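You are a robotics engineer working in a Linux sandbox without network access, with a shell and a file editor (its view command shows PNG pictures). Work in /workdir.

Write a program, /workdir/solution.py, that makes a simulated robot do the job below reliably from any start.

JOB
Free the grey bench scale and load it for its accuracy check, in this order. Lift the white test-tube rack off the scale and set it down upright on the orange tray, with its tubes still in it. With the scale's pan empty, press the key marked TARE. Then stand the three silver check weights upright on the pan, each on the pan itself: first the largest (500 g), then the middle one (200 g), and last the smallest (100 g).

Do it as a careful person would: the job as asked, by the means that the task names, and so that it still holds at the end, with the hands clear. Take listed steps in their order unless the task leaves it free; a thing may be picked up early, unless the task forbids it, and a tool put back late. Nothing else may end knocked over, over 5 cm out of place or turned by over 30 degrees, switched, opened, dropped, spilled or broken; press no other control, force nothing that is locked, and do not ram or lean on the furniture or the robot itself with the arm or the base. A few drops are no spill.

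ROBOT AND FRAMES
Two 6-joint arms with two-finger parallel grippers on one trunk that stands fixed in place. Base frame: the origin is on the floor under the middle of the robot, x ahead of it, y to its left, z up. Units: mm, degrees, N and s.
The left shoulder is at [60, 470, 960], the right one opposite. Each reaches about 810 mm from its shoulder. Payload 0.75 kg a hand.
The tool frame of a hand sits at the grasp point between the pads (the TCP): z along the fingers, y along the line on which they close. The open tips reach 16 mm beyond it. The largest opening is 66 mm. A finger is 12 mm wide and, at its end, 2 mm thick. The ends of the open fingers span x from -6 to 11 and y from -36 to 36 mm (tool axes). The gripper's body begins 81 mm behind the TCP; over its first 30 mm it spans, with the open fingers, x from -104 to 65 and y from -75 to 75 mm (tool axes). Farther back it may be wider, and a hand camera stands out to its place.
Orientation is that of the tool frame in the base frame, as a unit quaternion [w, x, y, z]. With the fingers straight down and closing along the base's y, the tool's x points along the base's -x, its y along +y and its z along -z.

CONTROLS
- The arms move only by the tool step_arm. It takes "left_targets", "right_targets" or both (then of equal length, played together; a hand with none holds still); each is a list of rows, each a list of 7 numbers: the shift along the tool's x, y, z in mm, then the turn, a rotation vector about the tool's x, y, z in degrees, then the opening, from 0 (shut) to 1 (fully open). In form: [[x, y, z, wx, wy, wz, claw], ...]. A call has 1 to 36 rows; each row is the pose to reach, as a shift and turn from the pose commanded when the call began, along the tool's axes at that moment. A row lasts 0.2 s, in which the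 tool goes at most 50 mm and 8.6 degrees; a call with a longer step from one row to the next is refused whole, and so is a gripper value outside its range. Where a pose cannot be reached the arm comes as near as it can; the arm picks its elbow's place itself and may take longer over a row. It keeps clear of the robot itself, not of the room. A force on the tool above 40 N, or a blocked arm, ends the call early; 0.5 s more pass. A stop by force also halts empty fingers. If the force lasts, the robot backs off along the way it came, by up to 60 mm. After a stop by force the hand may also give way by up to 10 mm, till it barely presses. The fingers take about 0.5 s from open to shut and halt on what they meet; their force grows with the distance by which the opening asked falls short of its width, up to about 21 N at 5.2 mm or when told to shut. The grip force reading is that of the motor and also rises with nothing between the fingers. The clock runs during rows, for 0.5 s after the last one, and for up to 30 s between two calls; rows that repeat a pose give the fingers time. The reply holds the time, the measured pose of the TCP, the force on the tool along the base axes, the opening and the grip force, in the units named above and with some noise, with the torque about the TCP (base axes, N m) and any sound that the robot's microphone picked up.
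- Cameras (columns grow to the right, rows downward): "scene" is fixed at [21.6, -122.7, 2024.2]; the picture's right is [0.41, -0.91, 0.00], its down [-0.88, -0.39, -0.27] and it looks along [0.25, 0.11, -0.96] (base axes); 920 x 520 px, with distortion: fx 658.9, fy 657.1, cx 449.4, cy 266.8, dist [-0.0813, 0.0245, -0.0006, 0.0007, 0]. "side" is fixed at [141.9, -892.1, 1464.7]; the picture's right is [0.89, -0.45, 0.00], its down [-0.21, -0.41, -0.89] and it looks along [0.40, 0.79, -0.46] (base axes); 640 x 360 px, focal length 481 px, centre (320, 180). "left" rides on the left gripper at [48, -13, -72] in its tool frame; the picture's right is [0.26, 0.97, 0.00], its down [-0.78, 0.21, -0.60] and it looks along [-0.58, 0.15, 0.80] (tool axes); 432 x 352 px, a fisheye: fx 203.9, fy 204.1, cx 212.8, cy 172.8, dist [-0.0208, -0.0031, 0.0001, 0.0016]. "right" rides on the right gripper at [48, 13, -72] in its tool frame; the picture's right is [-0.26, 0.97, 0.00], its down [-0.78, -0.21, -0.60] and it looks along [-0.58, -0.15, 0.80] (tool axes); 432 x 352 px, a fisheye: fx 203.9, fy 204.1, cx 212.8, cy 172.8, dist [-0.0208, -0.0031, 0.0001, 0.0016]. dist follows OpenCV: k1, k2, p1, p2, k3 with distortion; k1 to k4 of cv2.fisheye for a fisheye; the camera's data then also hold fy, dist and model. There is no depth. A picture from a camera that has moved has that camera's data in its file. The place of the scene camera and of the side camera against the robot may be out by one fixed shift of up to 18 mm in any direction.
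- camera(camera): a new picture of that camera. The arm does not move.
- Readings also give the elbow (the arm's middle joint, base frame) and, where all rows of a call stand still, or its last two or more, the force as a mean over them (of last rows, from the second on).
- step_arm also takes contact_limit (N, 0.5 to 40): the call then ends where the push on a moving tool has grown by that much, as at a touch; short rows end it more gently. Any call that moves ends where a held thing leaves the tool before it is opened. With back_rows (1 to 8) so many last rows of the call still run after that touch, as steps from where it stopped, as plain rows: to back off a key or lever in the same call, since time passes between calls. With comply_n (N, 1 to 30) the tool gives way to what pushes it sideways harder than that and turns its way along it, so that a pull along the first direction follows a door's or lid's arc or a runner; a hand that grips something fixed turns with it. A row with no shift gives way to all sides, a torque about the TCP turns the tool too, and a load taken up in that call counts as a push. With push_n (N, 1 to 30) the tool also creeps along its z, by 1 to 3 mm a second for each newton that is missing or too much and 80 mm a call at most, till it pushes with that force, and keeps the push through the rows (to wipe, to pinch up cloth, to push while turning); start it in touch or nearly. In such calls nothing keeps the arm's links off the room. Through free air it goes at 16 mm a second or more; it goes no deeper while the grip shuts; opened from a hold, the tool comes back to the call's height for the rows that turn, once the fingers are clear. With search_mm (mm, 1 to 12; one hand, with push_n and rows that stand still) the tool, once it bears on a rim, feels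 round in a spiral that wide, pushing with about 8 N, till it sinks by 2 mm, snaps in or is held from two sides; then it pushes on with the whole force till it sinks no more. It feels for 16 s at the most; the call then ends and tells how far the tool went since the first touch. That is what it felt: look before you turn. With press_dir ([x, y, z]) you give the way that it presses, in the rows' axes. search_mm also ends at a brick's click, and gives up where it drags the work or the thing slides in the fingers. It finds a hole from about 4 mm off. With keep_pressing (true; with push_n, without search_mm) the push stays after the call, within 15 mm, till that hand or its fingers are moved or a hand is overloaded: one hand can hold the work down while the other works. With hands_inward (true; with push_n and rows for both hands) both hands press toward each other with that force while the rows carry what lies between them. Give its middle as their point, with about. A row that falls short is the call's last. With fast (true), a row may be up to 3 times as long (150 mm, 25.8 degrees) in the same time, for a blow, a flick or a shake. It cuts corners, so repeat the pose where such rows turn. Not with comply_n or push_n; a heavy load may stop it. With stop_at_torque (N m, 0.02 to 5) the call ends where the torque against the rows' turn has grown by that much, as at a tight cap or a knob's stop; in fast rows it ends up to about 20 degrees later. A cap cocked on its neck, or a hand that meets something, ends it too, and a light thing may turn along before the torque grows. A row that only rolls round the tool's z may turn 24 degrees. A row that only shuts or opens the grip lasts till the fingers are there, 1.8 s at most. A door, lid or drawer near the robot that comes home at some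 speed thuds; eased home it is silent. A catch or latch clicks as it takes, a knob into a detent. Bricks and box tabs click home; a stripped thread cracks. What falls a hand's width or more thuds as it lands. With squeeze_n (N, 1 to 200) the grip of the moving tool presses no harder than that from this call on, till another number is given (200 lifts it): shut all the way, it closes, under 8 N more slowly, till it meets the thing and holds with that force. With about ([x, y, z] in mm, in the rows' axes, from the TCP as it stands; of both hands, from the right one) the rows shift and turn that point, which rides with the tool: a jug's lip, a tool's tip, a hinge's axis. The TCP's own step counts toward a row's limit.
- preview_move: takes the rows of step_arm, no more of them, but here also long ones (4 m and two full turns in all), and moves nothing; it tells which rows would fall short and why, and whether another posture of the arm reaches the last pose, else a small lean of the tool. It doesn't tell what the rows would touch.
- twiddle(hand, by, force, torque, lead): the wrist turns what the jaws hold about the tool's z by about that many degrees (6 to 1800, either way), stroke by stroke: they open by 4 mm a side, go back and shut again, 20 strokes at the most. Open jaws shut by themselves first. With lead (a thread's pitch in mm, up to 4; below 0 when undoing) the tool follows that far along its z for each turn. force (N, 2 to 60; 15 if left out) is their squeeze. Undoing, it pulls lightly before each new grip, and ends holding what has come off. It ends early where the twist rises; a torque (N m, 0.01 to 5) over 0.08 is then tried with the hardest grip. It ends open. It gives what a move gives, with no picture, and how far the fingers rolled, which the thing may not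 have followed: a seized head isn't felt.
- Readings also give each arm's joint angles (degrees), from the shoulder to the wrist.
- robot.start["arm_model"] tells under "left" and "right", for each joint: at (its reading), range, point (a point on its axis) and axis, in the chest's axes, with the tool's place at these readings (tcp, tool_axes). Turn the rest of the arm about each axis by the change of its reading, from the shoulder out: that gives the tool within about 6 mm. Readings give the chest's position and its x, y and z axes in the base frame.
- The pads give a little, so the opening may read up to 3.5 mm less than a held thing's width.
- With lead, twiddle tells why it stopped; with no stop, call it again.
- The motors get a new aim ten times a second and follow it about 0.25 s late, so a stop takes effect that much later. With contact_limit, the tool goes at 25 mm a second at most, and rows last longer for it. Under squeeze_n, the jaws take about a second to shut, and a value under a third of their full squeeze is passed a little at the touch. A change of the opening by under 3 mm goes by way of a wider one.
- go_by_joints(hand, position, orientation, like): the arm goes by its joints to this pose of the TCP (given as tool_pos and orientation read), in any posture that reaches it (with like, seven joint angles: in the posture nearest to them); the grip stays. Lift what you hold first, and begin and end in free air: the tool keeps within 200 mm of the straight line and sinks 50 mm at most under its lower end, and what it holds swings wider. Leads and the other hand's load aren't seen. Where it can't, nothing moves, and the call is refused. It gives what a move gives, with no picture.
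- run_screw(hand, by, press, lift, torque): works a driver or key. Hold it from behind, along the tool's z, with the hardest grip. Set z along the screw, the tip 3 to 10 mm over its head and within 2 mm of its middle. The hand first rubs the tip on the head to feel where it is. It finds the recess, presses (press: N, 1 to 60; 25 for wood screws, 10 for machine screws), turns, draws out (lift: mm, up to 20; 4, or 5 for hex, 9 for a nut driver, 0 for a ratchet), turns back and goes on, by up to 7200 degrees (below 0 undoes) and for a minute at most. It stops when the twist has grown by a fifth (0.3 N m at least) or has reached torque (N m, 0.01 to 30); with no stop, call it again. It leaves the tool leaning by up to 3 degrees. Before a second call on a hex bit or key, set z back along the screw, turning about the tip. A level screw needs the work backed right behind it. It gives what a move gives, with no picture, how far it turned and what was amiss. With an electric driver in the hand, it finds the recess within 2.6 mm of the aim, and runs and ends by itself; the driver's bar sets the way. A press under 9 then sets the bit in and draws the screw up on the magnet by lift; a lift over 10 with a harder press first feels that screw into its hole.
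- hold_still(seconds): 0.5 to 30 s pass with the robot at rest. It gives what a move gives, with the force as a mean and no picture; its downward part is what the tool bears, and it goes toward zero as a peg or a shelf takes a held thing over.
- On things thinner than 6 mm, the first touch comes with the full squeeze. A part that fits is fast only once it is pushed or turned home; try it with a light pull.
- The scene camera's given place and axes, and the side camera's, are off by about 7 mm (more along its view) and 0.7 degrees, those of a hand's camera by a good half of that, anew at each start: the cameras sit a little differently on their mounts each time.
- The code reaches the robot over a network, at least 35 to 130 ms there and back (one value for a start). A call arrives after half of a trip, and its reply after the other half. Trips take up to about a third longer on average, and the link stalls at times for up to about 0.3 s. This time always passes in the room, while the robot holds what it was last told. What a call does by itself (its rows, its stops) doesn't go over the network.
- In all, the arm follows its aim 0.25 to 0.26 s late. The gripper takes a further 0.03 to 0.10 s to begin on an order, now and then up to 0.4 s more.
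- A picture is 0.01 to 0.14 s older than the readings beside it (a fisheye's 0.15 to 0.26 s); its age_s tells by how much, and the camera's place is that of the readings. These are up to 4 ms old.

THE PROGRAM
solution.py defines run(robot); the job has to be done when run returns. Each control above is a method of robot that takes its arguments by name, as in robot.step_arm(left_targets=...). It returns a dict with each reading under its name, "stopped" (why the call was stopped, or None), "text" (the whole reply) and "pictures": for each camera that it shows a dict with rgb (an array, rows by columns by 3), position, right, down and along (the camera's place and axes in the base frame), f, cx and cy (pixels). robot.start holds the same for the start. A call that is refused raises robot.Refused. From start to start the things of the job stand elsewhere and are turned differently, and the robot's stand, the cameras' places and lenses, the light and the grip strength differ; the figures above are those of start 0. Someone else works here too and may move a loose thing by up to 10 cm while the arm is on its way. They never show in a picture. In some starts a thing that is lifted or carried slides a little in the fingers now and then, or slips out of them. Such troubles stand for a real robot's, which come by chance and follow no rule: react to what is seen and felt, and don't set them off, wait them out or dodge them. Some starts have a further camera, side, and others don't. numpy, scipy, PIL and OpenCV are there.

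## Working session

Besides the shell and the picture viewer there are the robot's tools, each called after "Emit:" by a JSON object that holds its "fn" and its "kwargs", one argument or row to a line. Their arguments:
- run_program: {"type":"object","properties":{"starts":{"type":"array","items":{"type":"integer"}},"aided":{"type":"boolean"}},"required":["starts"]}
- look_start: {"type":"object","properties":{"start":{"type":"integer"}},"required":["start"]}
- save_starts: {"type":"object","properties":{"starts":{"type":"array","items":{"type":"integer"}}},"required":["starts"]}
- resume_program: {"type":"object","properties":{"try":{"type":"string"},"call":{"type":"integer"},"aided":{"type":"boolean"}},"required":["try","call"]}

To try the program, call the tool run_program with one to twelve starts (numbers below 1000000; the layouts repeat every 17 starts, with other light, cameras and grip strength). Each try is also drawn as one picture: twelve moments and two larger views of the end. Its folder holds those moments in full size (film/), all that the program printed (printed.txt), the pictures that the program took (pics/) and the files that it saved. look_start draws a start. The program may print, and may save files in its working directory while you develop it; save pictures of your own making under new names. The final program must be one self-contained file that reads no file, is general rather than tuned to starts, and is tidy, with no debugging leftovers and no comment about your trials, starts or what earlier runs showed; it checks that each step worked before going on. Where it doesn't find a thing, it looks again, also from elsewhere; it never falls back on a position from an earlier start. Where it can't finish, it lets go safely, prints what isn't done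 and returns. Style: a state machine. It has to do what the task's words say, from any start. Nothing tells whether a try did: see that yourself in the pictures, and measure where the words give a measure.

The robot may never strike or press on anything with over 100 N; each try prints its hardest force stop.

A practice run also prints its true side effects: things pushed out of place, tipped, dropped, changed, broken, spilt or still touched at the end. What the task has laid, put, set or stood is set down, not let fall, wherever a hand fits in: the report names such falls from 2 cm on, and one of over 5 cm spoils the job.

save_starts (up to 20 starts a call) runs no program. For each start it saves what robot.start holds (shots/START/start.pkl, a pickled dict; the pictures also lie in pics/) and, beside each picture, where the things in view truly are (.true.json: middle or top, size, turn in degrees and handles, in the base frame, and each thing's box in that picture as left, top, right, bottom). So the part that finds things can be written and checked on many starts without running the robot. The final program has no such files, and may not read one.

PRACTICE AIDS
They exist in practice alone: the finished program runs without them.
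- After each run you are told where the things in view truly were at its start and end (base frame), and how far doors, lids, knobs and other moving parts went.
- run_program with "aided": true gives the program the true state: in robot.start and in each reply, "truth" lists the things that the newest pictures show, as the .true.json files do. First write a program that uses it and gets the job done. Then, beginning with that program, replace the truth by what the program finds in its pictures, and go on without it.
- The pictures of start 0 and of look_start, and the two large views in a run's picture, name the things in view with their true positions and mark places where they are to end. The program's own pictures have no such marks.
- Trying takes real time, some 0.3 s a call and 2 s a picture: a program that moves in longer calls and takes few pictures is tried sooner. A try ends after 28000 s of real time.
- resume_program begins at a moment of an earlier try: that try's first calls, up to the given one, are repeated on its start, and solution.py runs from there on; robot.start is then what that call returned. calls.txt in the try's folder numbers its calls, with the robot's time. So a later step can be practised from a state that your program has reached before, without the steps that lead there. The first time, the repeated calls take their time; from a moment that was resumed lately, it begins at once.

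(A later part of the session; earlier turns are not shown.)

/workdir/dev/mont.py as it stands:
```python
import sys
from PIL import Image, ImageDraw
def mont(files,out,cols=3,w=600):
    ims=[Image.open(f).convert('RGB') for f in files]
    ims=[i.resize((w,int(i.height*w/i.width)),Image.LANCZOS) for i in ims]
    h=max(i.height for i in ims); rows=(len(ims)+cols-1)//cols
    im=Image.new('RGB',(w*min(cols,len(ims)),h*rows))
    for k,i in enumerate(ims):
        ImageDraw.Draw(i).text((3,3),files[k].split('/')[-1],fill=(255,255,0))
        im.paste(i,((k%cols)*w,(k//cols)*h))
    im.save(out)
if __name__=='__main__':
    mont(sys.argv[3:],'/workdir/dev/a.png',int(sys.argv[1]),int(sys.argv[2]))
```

View /workdir/dev/a.png

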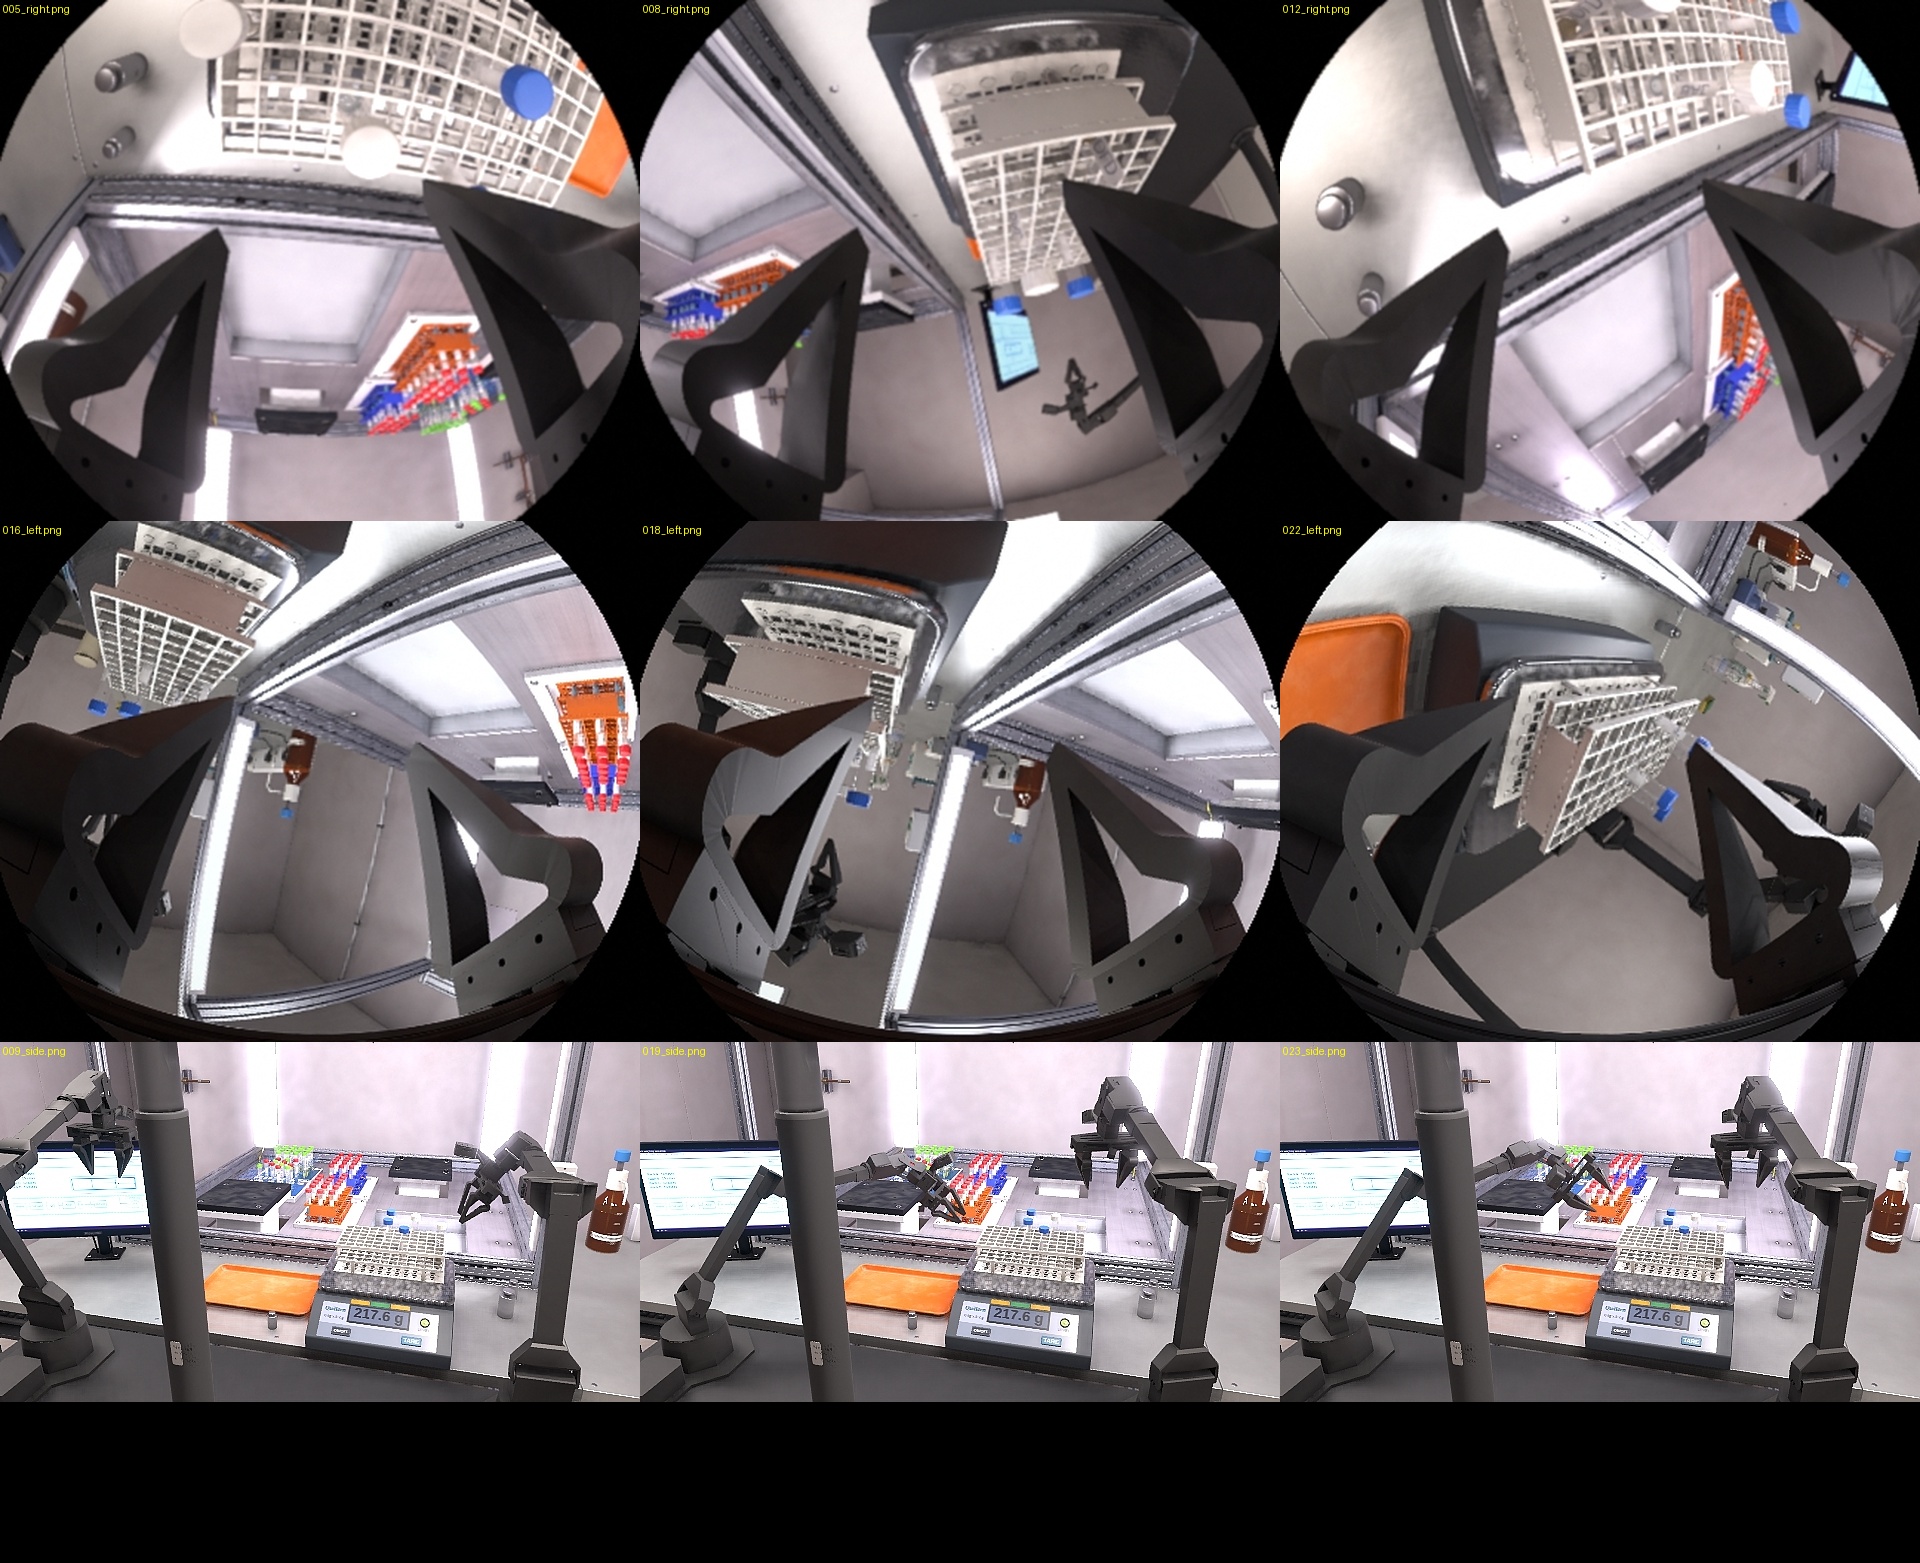

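```bash
cd /workdir; cat > dev/cam.py <<'E'
import json, numpy as np, cv2
from scipy.spatial.transform import Rotation as Rot
def load(path):
    d=json.load(open(path.replace('.png','.json')))
    d['rgb']=cv2.imread(path)[:,:,::-1].copy()
    return d
def pose(p):
    return np.array([p['right'],p['down'],p['along']],float).T, np.array(p['position'],float)
def projc(p,X):
    x,y,z=X[...,0],X[...,1],X[...,2]
    d=p.get('dist',[0]*5)
    if p.get('model')=='fisheye':
        r=np.hypot(x,y)+1e-9; t=np.arctan2(r,z); t2=t*t
        s=t*(1+t2*(d[0]+t2*(d[1]+t2*(d[2]+t2*d[3]))))/r; u,v=x*s,y*s
    else:
        a,b=x/z,y/z; r2=a*a+b*b; s=1+r2*(d[0]+r2*(d[1]+r2*d[4]))
        u=a*s+2*d[2]*a*b+d[3]*(r2+2*a*a); v=b*s+d[2]*(r2+2*b*b)+2*d[3]*a*b
    return np.stack([p['f']*u+p['cx'],p.get('fy',p['f'])*v+p['cy']],-1)
def proj(p,X,R=None,t=None):
    if R is None: R,t=pose(p)
    return projc(p,(np.asarray(X,float)-t)@R)
def zoom(path,box,k,out,grid=10):
    im=cv2.imread(path); x0,y0,x1,y1=box
    c=cv2.resize(im[y0:y1,x0:x1],None,fx=k,fy=k,interpolation=cv2.INTER_CUBIC)
    for x in range((x0//grid+1)*grid,x1,grid):
        X=int((x-x0+.5)*k); cv2.line(c,(X,0),(X,8),(0,255,255),1)
        if x%(2*grid)==0: cv2.putText(c,str(x),(X-12,22),0,.45,(0,0,255),1)
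    for y in range((y0//grid+1)*grid,y1,grid):
        Y=int((y-y0+.5)*k); cv2.line(c,(0,Y),(8,Y),(0,255,255),1)
        if y%(2*grid)==0: cv2.putText(c,str(y),(10,Y+4),0,.45,(0,0,255),1)
    cv2.imwrite(out,c); return c
E
python3 - <<'E'
import sys; sys.path.insert(0,'dev')
from cam import *
a=zoom('runs/002_start12/pics/008_right.png',(175,15,375,215),5,'dev/a.png')
b=zoom('runs/002_start12/pics/018_left.png',(20,10,220,210),5,'dev/a.png')
cv2.imwrite('dev/a.png',np.hstack([a,b]))
E
```

```text
(no output)
```

View /workdir/dev/a.png

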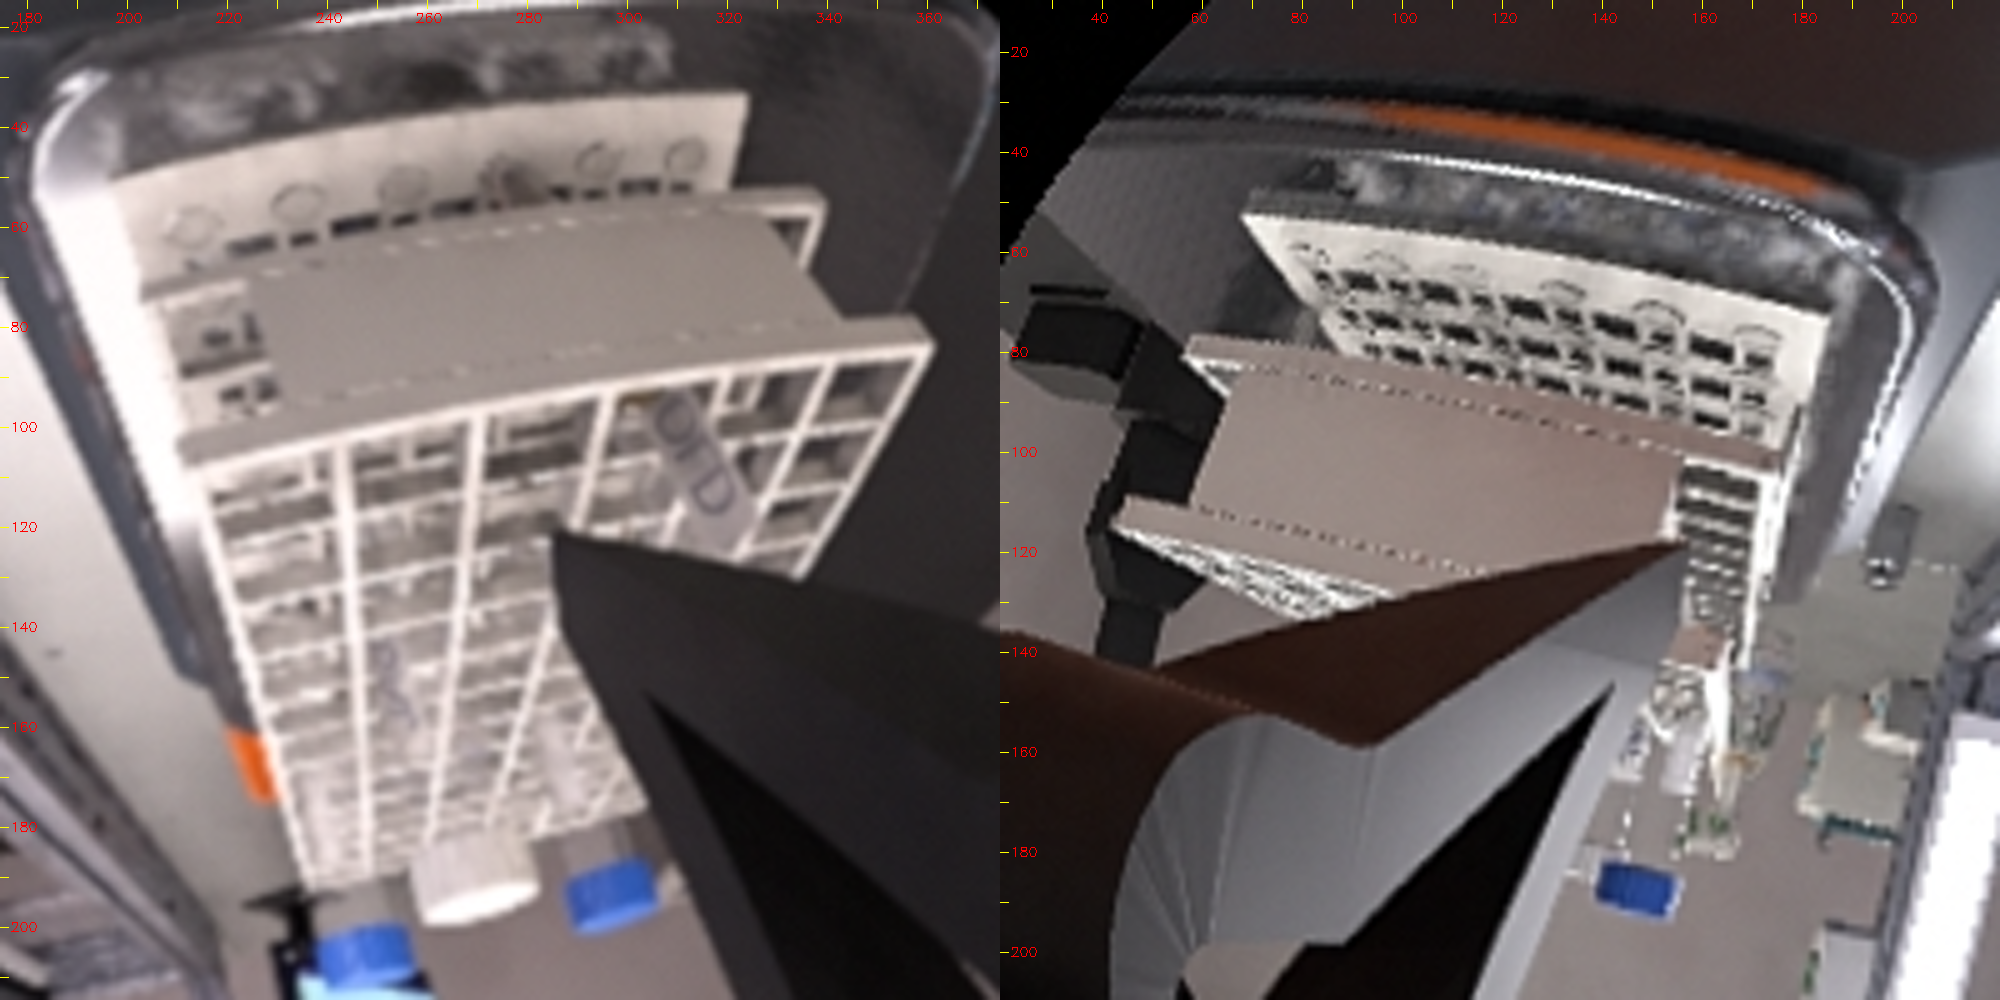

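```bash
cd /workdir; cat > dev/fitrack.py <<'E'
import sys; sys.path.insert(0,'dev')
from cam import *
from scipy.optimize import least_squares
A=load('runs/002_start12/pics/008_right.png'); B=load('runs/002_start12/pics/018_left.png')
a=lambda X,Y:(175+X/5-.5,15+Y/5-.5); b=lambda X,Y:(20+(X-1000)/5-.5,10+Y/5-.5)
names=['L','t1','m1','m0','bz','BL','pw']; x0=[120.5,65,37,33,4,125,50]
W=63.5
def obs(v):
    L,t1,m1,m0,bz,BL,pw=v
    oa=[((W,-L,70),a(185,465)),((-W,-L,70),a(935,345)),((W,-L,t1),a(178,442)),((-W,-L,t1),a(915,317)),((W,-L,m1),a(142,305)),((-W,-L,m1),a(828,203)),((-W,-L,m0),a(812,187)),
    ((W,-BL,bz),a(112,182)),((-W,-BL,bz),a(748,95)),((-pw,-L,t1),a(845,322)),((-pw,-L,m1),a(760,208)),((pw,-L,t1),a(278,415)),((pw,-L,m1),a(245,283)),((W,L,70),a(310,895)),((52,10,117),a(365,958)),((-10,10,117),a(612,893)),((31,-50,117),a(475,880)),
    ((41.6,-L+1,70),a(340,440)),((20.8,-L+1,70),a(477,413)),((0,-L+1,70),a(607,392)),((-20.8,-L+1,70),a(725,373)),((-41.6,-L+1,70),a(833,360))]
    ob=[((-W,L,70),b(1110,527)),((-W,L,t1),b(1128,495)),((-W,L,m1),b(1183,358)),((-W,L,m0),b(1193,335)),((W,L,m1),b(1783,475)),((W,L,m0),b(1785,447)),((-W,BL,bz),b(1241,213)),((-W,BL,0),b(1250,190)),((W,BL,bz),b(1829,320)),((-pw,L,t1),b(1189,505)),((-pw,L,m1),b(1238,368)),((pw,L,m1),b(1681,455)),((52,10,117),b(1637,890))]
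    return oa,ob
O=np.array([410,-185,962.])
def res(x):
    r=[]
    for k,(p,o) in enumerate(zip((A,B),obs(x[12:]))):
        R,t=pose(p); R=Rot.from_rotvec(x[6*k:6*k+3]).as_matrix()@R; t=t+x[6*k+3:6*k+6]
        r.append((proj(p,np.array([q[0] for q in o])+O,R,t)-np.array([q[1] for q in o])).ravel())
    return np.concatenate(r)
s=least_squares(res,np.r_[np.zeros(12),x0],loss='soft_l1')
print(dict(zip(names,s.x[12:].round(1)))); print(np.degrees(s.x[:3]),s.x[3:6],np.degrees(s.x[6:9]),s.x[9:12]); print(res(s.x).round(1))
E
python3 dev/fitrack.py
```

```text
{'L': np.float64(123.1), 't1': np.float64(63.7), 'm1': np.float64(34.4), 'm0': np.float64(28.9), 'bz': np.float64(3.5), 'BL': np.float64(128.0), 'pw': np.float64(47.4)}
[-0.95002527 -0.32423928  2.17059766] [ 4.55416051  2.44835414 -6.34332359] [3.36737439 1.21417147 4.54824567] [-17.16300384  -0.14630543   5.11320141]
[-0.5  1.7 -0.5  0.1 -0.6 -0.4 -0.3  0.2  0.2  0.6 -0.1  0.7  0.   0.3
 -0.3  0.1  0.2 -0.1 -0.1  0.2 -0.2  0.2  1.5 -0.5 -0.6  0.1  0.4 -0.4
  0.6 -0.  -0.6  0.6 -0.5 -0.7 -0.5  0.1  0.4 -0.4  0.8 -0.8  1.  -0.5
  0.4 -0.4  1.2 -0.2 -0.3 -0.  -0.1 -0.3  0.1 -0.6 -1.2  0.4  0.2  0.4
 -0.3  0.2 -0.6  2.  -0.  -0.4 -0.8  0.3  0.7 -0.7  1.6 -0.2  0.1  0. ]
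```

```bash
cd /workdir; cat > dev/x.py <<'E'
import numpy as np
from scipy.spatial.transform import Rotation as Rot
def quat(R):
    q=Rot.from_matrix(R).as_quat(); return [float(q[3]),*map(float,q[:3])]
def mat(q): return Rot.from_quat([*q[1:],q[0]]).as_matrix()
def tool(az,pitch,roll=0):
    a,p=np.radians([az,pitch])
    z=np.array([np.cos(a)*np.cos(p),np.sin(a)*np.cos(p),-np.sin(p)]); y=np.array([-np.sin(a),np.cos(a),0])
    return np.c_[np.cross(y,z),y,z]@Rot.from_euler('z',roll,degrees=True).as_matrix()
def go(robot,h,p,R,cams=()):
    try:
        r=robot.go_by_joints(hand=h,position=list(map(float,p)),orientation=quat(R))
    except robot.Refused as e:
        print('refused',e); return
    for c in cams: robot.camera(camera=c)
    return r
E
cat > solution.py <<'E'
import sys; sys.path.insert(0,'/workdir/dev')
from x import *
import pickle
def run(robot):
    log=[]
    def grip(h,g): return robot.step_arm(**{h+'_targets':[[0,0,0,0,0,0,g]]*4})
    def pic(h,r):
        log.append((h,r,robot.camera(camera=h)['pictures'][h]))
    go(robot,'left',[380,250,1080],tool(0,90))
    go(robot,'right',[420,-480,1080],tool(0,90))
    for g in (1,.6,.3,0):
        for h in ('left','right'):
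            r=grip(h,g); print(h,g,r[h+'_grip_width'],r[h+'_finger_force']); pic(h,r)
    grip('left',1); grip('right',.3)
    go(robot,'right',[330,-250,1200],tool(0,90))
    go(robot,'left',[330,170,1200],tool(-90,45))
    go(robot,'left',[330,30,1170],tool(-90,30))
    for az in (0,90,-90):
        r=go(robot,'right',[330,-90,1170],tool(az,90))
        if r: pic('left',r); robot.camera(camera='side')
    pickle.dump(log,open('log.pkl','wb'))
E
```

```text
(no output)
```

Emit:
{"fn": "run_program", "kwargs": {
  "starts": [12]
}}

```text
start 12: the program ran to its end; ended at 25 s after 26 calls; force stops 0; side effects: none; picture: runs/003_start12/film.png
truly, at the start (base frame, mm): test-tube rack middle [410.0, -185.0, 997.0], turned -180.0 degrees; orange tray middle [400.0, 145.0, 859.0], turned 0.0 degrees; tare key middle [200.0, -254.0, 902.0], slid to -0.0 (shut 0.0, open 2.0); large check weight middle [441.0, -461.0, 884.0], turned 131.0 degrees; scale pan top [380.0, -185.0, 961.0], turned -90.0 degrees; middle check weight middle [532.0, -485.0, 875.0], turned 105.0 degrees; small check weight middle [255.0, 61.0, 870.0], turned 5.0 degrees; tube cap middle [400.0, -294.0, 1079.0], turned -135.0 degrees; tube cap middle [358.0, -215.0, 1079.0], turned -133.0 degrees; waste tube middle [400.0, -294.0, 1024.0], turned -135.0 degrees; empty tube middle [358.0, -215.0, 1024.0], turned -133.0 degrees; tube cap middle [441.0, -235.0, 1079.0], turned 134.0 degrees; tube cap middle [400.0, -175.0, 1079.0], turned 152.0 degrees; balance tube middle [441.0, -235.0, 1024.0], turned 134.0 degrees; empty tube middle [400.0, -175.0, 1024.0], turned 152.0 degrees; tube cap middle [462.0, -175.0, 1079.0], turned 130.0 degrees
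truly, at the end (base frame, mm): test-tube rack middle [410.0, -185.0, 997.0], turned -180.0 degrees; orange tray middle [400.0, 145.0, 859.0], turned 0.0 degrees; tare key middle [200.0, -254.0, 902.0], slid to -0.0 (shut 0.0, open 2.0); large check weight middle [441.0, -461.0, 884.0], turned 131.0 degrees; scale pan top [380.0, -185.0, 961.0], turned -90.0 degrees; middle check weight middle [532.0, -485.0, 875.0], turned 105.0 degrees; small check weight middle [255.0, 61.0, 870.0], turned 5.0 degrees; tube cap middle [358.0, -215.0, 1079.0], turned -133.0 degrees; tube cap middle [400.0, -294.0, 1079.0], turned -135.0 degrees; tube cap middle [400.0, -175.0, 1079.0], turned 152.0 degrees; tube cap middle [441.0, -235.0, 1079.0], turned 134.0 degrees; empty tube middle [358.0, -215.0, 1024.0], turned -133.0 degrees; tube cap middle [462.0, -175.0, 1079.0], turned 130.0 degrees; waste tube middle [400.0, -294.0, 1024.0], turned -135.0 degrees; empty tube middle [400.0, -175.0, 1024.0], turned 152.0 degrees; balance tube middle [441.0, -235.0, 1024.0], turned 134.0 degrees
truly, parts that move: tare key slides from 0 (shut) to 2 (open) mm: -0 at the start, -0 to -0 on the way, -0 at the end; cell light button slides from 0 (shut) to 2 (open) mm: -0 at the start, -0 to -0 on the way, -0 at the end
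left 1 65.7 0.1
right 1 66.0 0.1
left 0.6 39.9 0.1
right 0.6 40.1 0.0
left 0.3 19.9 0.1
right 0.3 20.0 0.0
left 0 0.1 25.2
right 0 0.0 26.2
refused it found no way there; nothing moved
refused it found no way there; nothing moved
refused it found no way there; nothing moved
```

```bash
cd /workdir/runs/003_start12/pics; ls *.png | tr '\n' ' '; python3 /workdir/dev/mont.py 3 600 $(ls *left.png *right.png | grep -v ^000 | sort | sed -n '1p;5p;7p;2p;6p;8p')
```

```text
000_left.png 000_right.png 000_scene.png 000_side.png 004_left.png 007_right.png 009_left.png 011_right.png 014_left.png 016_right.png 018_left.png 021_right.png 
```

View /workdir/dev/a.png

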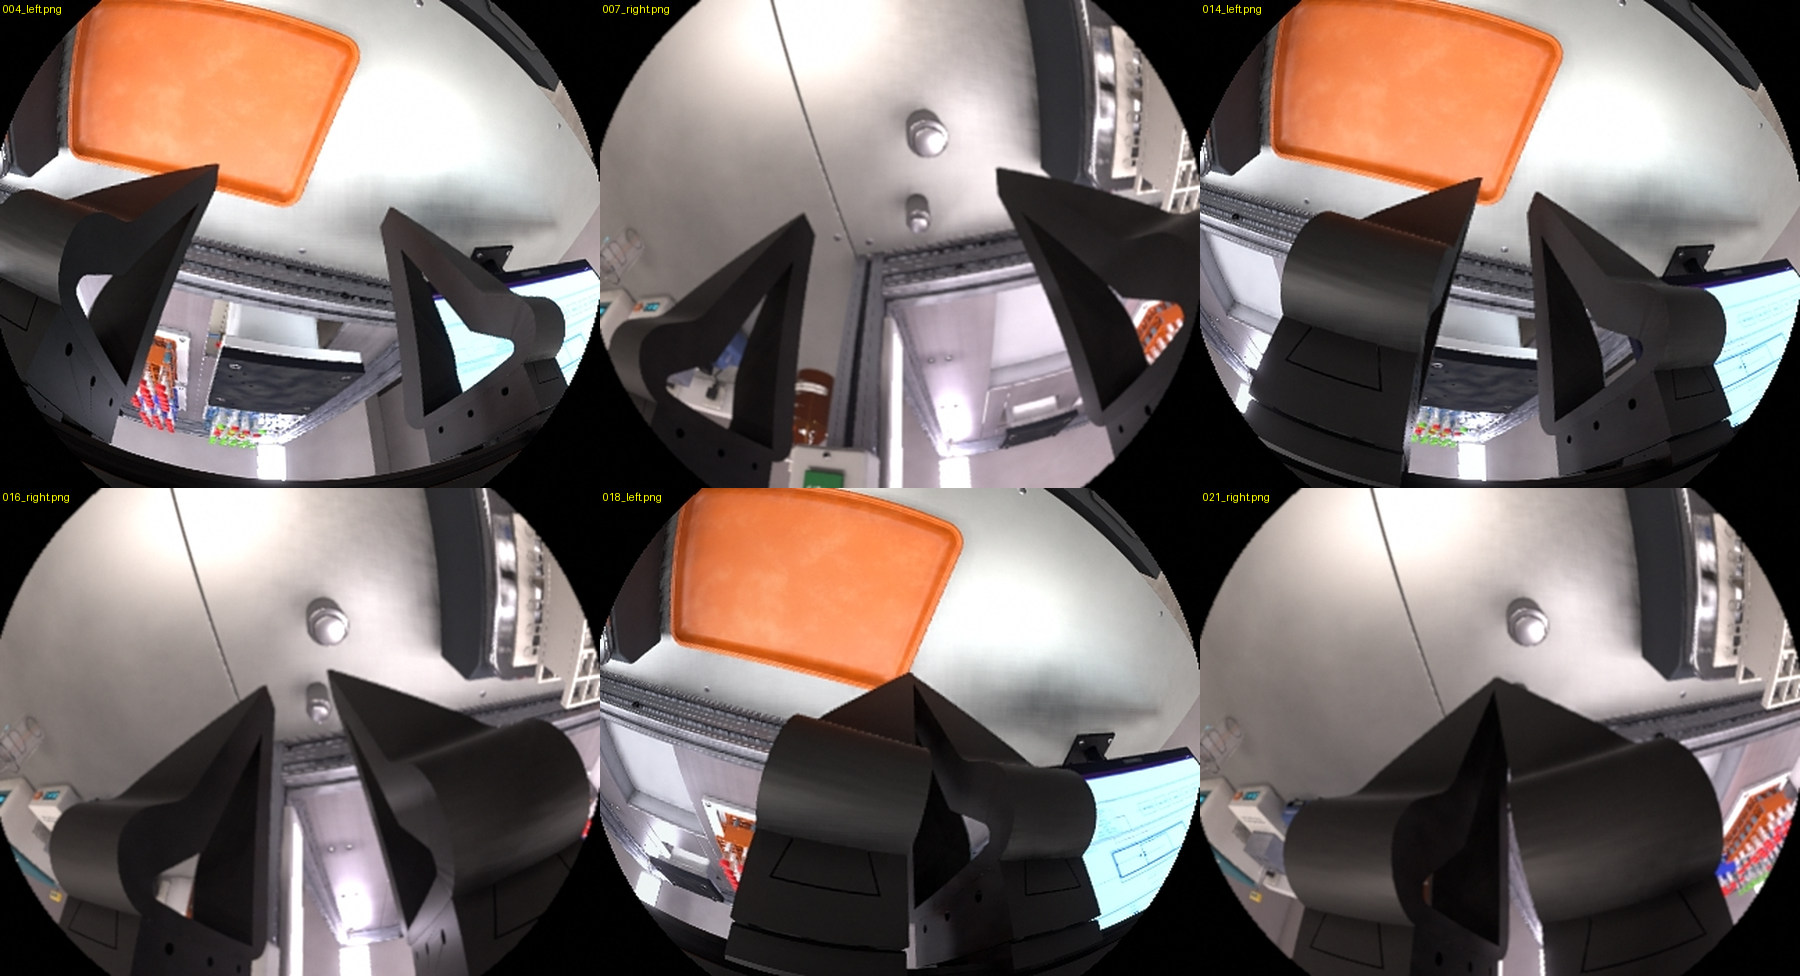

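```bash
cd /workdir; cat > dev/fing.py <<'E'
import sys; sys.path.insert(0,'dev')
from cam import *; from x import mat
import pickle
log=pickle.load(open('runs/003_start12/log.pkl','rb'))
out=[]
for k,sg in ((0,1),(0,-1),(1,-1),(1,1)):
    h,r,p=log[k]
    Rt=mat(r[h+'_orientation']); pt=np.array(r[h+'_tool_pos']); R,t=pose(p)
    Rc=Rt.T@R; tc=Rt.T@(t-pt)
    print(h,tc.round(2),Rc.T.round(3).tolist())
    K=7
    xs=np.arange(-25,40,1/K); zs=np.arange(-75,30,1/K)
    X,Z=np.meshgrid(xs,zs); P=np.stack([X,np.full_like(X,sg*33),Z],-1)
    uv=proj(p,P,Rc,tc).astype(np.float32)
    im=cv2.remap(p['rgb'][:,:,::-1],uv[...,0],uv[...,1],cv2.INTER_CUBIC)
    im=(255*(im/255.)**.5).astype(np.uint8)
    for x in range(-20,40,10): cv2.line(im,((x+25)*K,0),((x+25)*K,999),(0,255,255) if x else (0,0,255),1)
    for z in range(-70,30,10): cv2.line(im,(0,(z+75)*K),(999,(z+75)*K),(0,255,255) if z else (0,0,255),1)
    out.append(im)
cv2.imwrite('dev/a.png',np.hstack(out))
E
python3 dev/fing.py
```

```text
left [ 47.68 -12.57 -72.08] [[0.255, 0.967, -0.001], [-0.776, 0.204, -0.597], [-0.577, 0.154, 0.802]]
left [ 47.68 -12.57 -72.08] [[0.255, 0.967, -0.001], [-0.776, 0.204, -0.597], [-0.577, 0.154, 0.802]]
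right [ 47.92  12.34 -73.59] [[-0.258, 0.966, -0.001], [-0.775, -0.207, -0.597], [-0.577, -0.154, 0.802]]
right [ 47.92  12.34 -73.59] [[-0.258, 0.966, -0.001], [-0.775, -0.207, -0.597], [-0.577, -0.154, 0.802]]
```

View /workdir/dev/a.png

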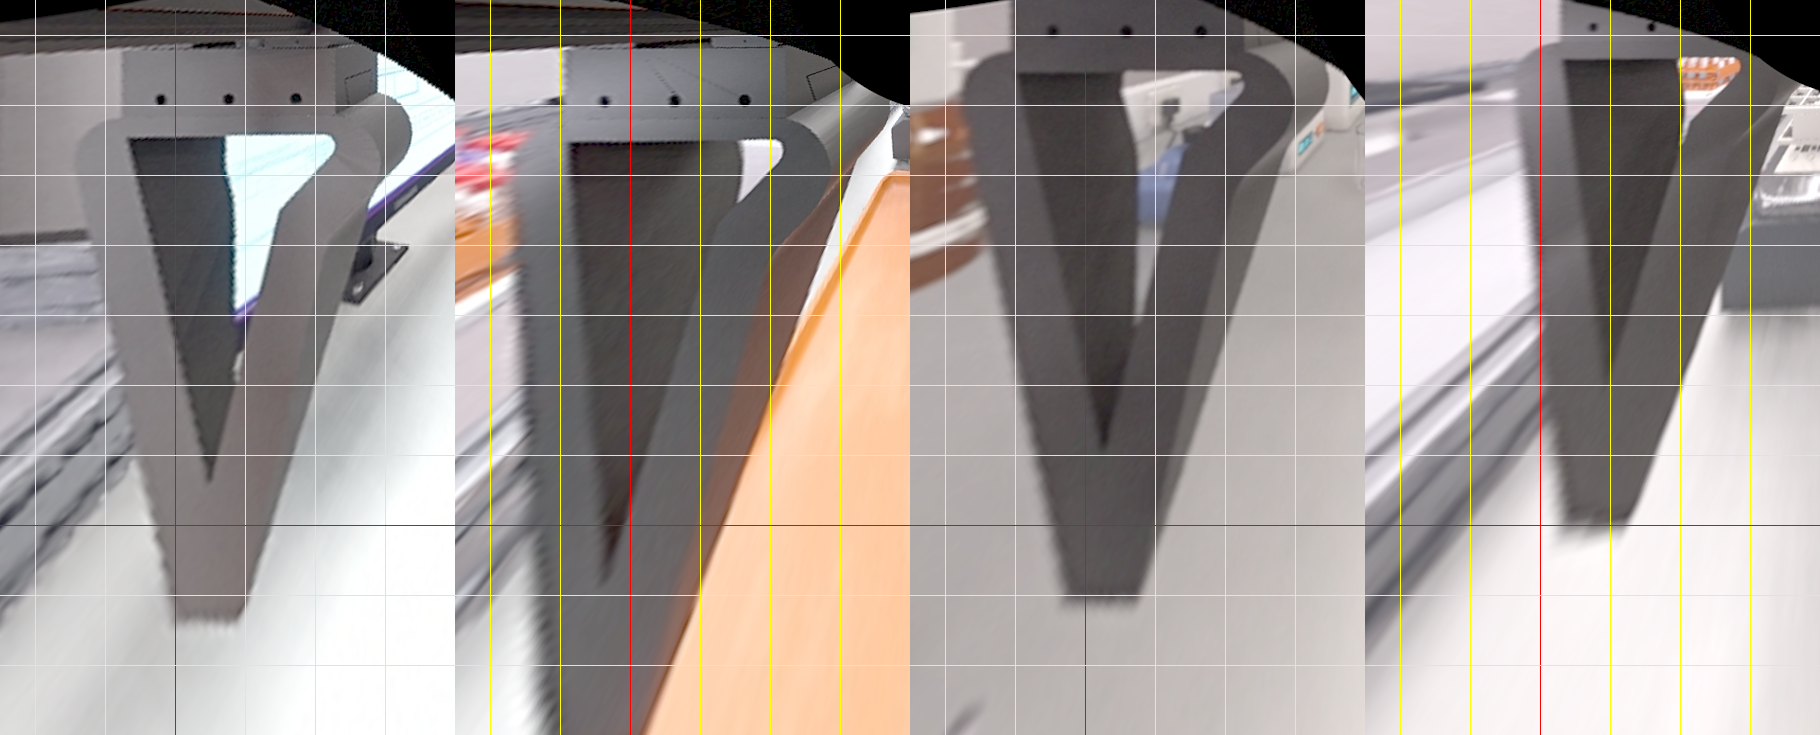

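Emit:
{"fn": "save_starts", "kwargs": {
  "starts": [17,18,19,20,21,22,23,24,25,26,27,28,29,30,31,32,33]
}}

```text
shots/17: start.pkl, pics/000_scene.true.json, pics/000_right.true.json, pics/000_left.true.json, pics/000_side.true.json
shots/18: start.pkl, pics/000_scene.true.json, pics/000_right.true.json, pics/000_left.true.json, pics/000_side.true.json
shots/19: start.pkl, pics/000_scene.true.json, pics/000_right.true.json, pics/000_left.true.json, pics/000_side.true.json
shots/20: start.pkl, pics/000_scene.true.json, pics/000_right.true.json, pics/000_left.true.json, pics/000_side.true.json
shots/21: start.pkl, pics/000_scene.true.json, pics/000_right.true.json, pics/000_left.true.json, pics/000_side.true.json
shots/22: start.pkl, pics/000_scene.true.json, pics/000_right.true.json, pics/000_left.true.json, pics/000_side.true.json
shots/23: start.pkl, pics/000_scene.true.json, pics/000_right.true.json, pics/000_left.true.json, pics/000_side.true.json
shots/24: start.pkl, pics/000_scene.true.json, pics/000_right.true.json, pics/000_left.true.json, pics/000_side.true.json
shots/25: start.pkl, pics/000_scene.true.json, pics/000_right.true.json, pics/000_left.true.json, pics/000_side.true.json
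shots/26: start.pkl, pics/000_scene.true.json, pics/000_right.true.json, pics/000_left.true.json, pics/000_side.true.json
shots/27: start.pkl, pics/000_scene.true.json, pics/000_right.true.json, pics/000_left.true.json, pics/000_side.true.json
shots/28: start.pkl, pics/000_scene.true.json, pics/000_right.true.json, pics/000_left.true.json, pics/000_side.true.json
shots/29: start.pkl, pics/000_scene.true.json, pics/000_right.true.json, pics/000_left.true.json, pics/000_side.true.json
shots/30: start.pkl, pics/000_scene.true.json, pics/000_right.true.json, pics/000_left.true.json, pics/000_side.true.json
shots/31: start.pkl, pics/000_scene.true.json, pics/000_right.true.json, pics/000_left.true.json, pics/000_side.true.json
shots/32: start.pkl, pics/000_scene.true.json, pics/000_right.true.json, pics/000_left.true.json, pics/000_side.true.json
shots/33: start.pkl, pics/000_scene.true.json, pics/000_right.true.json, pics/000_left.true.json, pics/000_side.true.json
```

```bash
cd /workdir; cat > dev/fing2.py <<'E'
import sys; sys.path.insert(0,'dev')
from cam import *; from x import mat
import pickle
from scipy.optimize import least_squares
from scipy.ndimage import map_coordinates, gaussian_filter
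D=[]
for s in range(34):
    st=pickle.load(open(f'shots/{s}/start.pkl','rb'))
    for h in ('left','right'):
        p=st['pictures'][h]; Rt=mat(st[h+'_orientation']); R,t=pose(p)
        D.append((s,h,p,Rt.T@R,Rt.T@(t-np.array(st[h+'_tool_pos'])),gaussian_filter(np.sqrt(p['rgb'].astype(float).mean(2)),.7)))
for h in ('left','right'):
    T=np.array([d[4] for d in D if d[1]==h]); print(h,T.mean(0),T.std(0), Rot.from_matrix([d[3] for d in D if d[1]==h]).mean().as_matrix().T.round(4), np.degrees((Rot.from_matrix([d[3] for d in D if d[1]==h])*Rot.from_matrix([d[3] for d in D if d[1]==h]).mean().inv()).as_rotvec()).std(0))
print([ (d[2]['f'],d[2]['cx'],d[2]['cy']) for d in D[:8]], set(tuple(pickle.load(open(f'shots/{s}/start.pkl','rb'))['pictures']) for s in range(34)))
def model(m):
    xb,kb,xf,xo,ko,t0,kt=m
    P=[];Q=[];W=[]
    for sg in (1,-1):
        c=np.array([2.5,sg*36,-5])
        for a,b,n in (((xb+kb*2,33,14),(xb+kb*50,33,-34),10),((xb+1.5,33,16),(xf-1.5,33,16),5),((xo+ko*3,33+t0+kt*3,13),(xo+ko*30,33+t0+kt*30,-14),8)):
            a=np.array(a)*[1,sg,1]; b=np.array(b)*[1,sg,1]
            for u in np.linspace(0,1,n):
                P.append(a+(b-a)*u); Q.append(a+(b-a)*(u+.01)); W.append(c)
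    return np.array(P),np.array(Q),np.array(W)
def cam(d,x): return Rot.from_rotvec(np.radians(x[3:])).as_matrix()@d[3], d[4]+x[:3]
def geom(d,x,m):
    P,Q,W=model(m); R,t=cam(d,x); u=proj(d[2],P,R,t); v=proj(d[2],Q,R,t)-u; v/=np.linalg.norm(v,axis=1)[:,None]; n=v[:,::-1]*[1,-1]
    n*=np.sign(((u-proj(d[2],W,R,t))*n).sum(1))[:,None]; return u,n
def grad(d,u,n):
    f=lambda w: map_coordinates(d[5],[w[...,1],w[...,0]],order=1,mode='nearest')
    return f(u+n*.8)-f(u-n*.8), f(u-n*2.5)
m=np.array([-2.5,-.2,7.5,7.5,.24,2,.4]); X=np.zeros((len(D),6))
g=np.arange(-9,9.1,1); G=np.stack(np.meshgrid(g,g,g),-1).reshape(-1,3)
for k,d in enumerate(D):
    u,n=geom(d,X[k],m); P=model(m)[0]
    U=projc(d[2],(P[None]-d[4]-G[:,None])@d[3]); e,i=grad(d,U,n)
    X[k,:3]=G[np.argmax((np.clip(e,-1,2)*(i<10)).mean(1)-.001*(G**2).sum(1))]
for it,rg in enumerate((4,3,2,2,2)):
    O=[]
    for k,d in enumerate(D):
        u,n=geom(d,X[k],m); s=np.arange(-rg,rg+.1,.2); e,_=grad(d,u[:,None]+n[:,None]*s[None,:,None],n[:,None]); j=e.argmax(1)
        O.append((u+n*s[j][:,None],n,np.clip(e.max(1)/2,0,1)**2*(abs(s[j])<rg-.1)))
    def rk(k,x,m): 
        u=proj(D[k][2],model(m)[0],*cam(D[k],x)); return np.r_[((u-O[k][0])*O[k][1]).sum(1)*O[k][2]/.4,x[:3]/3,x[3:]/.3]
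    N=len(D); nr=len(rk(0,X[0],m)); import scipy.sparse as sp
    S=sp.hstack([np.ones((N*nr,7)),sp.kron(sp.eye(N),np.ones((nr,6)))])
    r=least_squares(lambda z:np.concatenate([rk(k,z[7+6*k:13+6*k],z[:7]) for k in range(N)]),np.r_[m,X.ravel()],jac_sparsity=S,loss='soft_l1',max_nfev=12,x_scale='jac')
    m=r.x[:7]; X=r.x[7:].reshape(-1,6); print(m.round(3),X.mean(0).round(2),X.std(0).round(2),np.median(abs(r.fun)))
pickle.dump((m,X),open('dev/fing.pkl','wb'))
ims=[]
for k in range(0,24,2):
    k+=(k//2)%2
    d=D[k]; u,n=geom(d,X[k],m); im=cv2.resize(d[2]['rgb'][90:250,110:330,::-1],None,fx=2,fy=2,interpolation=cv2.INTER_CUBIC)
    for q in u: cv2.circle(im,(int((q[0]-110+.5)*2*8),int((q[1]-90+.5)*2*8)),8,(0,0,255),-1,16,3)
    ims.append(im)
cv2.imwrite('dev/a.png',np.vstack([np.hstack(ims[i:i+4]) for i in (0,4,8)]))
E
time python3 dev/fing2.py
```

```text
left [ 48.30637667 -12.85277094 -72.19015825] [0.4934368  0.43633254 0.16023097] [[ 2.559e-01  9.667e-01  2.000e-04]
 [-7.754e-01  2.054e-01 -5.971e-01]
 [-5.773e-01  1.526e-01  8.022e-01]] [0.0605905  0.06884148 0.05512185]
right [ 48.34611523  12.6844387  -73.4360722 ] [0.48206624 0.47423815 0.30734545] [[-2.559e-01  9.667e-01 -4.000e-04]
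 [-7.756e-01 -2.056e-01 -5.968e-01]
 [-5.770e-01 -1.524e-01  8.024e-01]] [0.08392073 0.07351716 0.05273558]
[(203.9, 212.8, 172.8), (203.9, 212.8, 172.8), (203.9, 212.8, 172.8), (203.9, 212.8, 172.8), (203.9, 212.8, 172.8), (203.9, 212.8, 172.8), (203.9, 212.8, 172.8), (203.9, 212.8, 172.8)] {('scene', 'right', 'left', 'side')}
[-2.454 -0.199 -8.416  7.496  0.239  1.985  0.397] [-0.99  0.41  1.56 -0.   -0.   -0.  ] [3.44 2.55 3.71 0.01 0.01 0.01] 1.2178838509553143
[-2.454 -0.199 -8.92   7.496  0.239  1.985  0.397] [-0.99  0.41  1.56 -0.   -0.   -0.  ] [3.44 2.55 3.71 0.01 0.01 0.01] 0.999984182026159
[ -2.454  -0.199 -12.173   7.496   0.239   1.985   0.397] [-0.99  0.41  1.56 -0.   -0.   -0.  ] [3.44 2.55 3.71 0.01 0.01 0.01] 0.6513524995515914
[ -2.451  -0.199 -16.996   7.496   0.239   1.984   0.397] [-0.99  0.41  1.56 -0.   -0.   -0.  ] [3.44 2.55 3.71 0.02 0.01 0.01] 0.5201312015095569
[ -2.429  -0.199 -29.896   7.494   0.239   1.978   0.395] [-0.99  0.41  1.57 -0.   -0.01 -0.  ] [3.43 2.55 3.71 0.02 0.02 0.02] 0.5909751833156816
real	0m20.771s
user	0m16.995s
sys	0m0.546s
```

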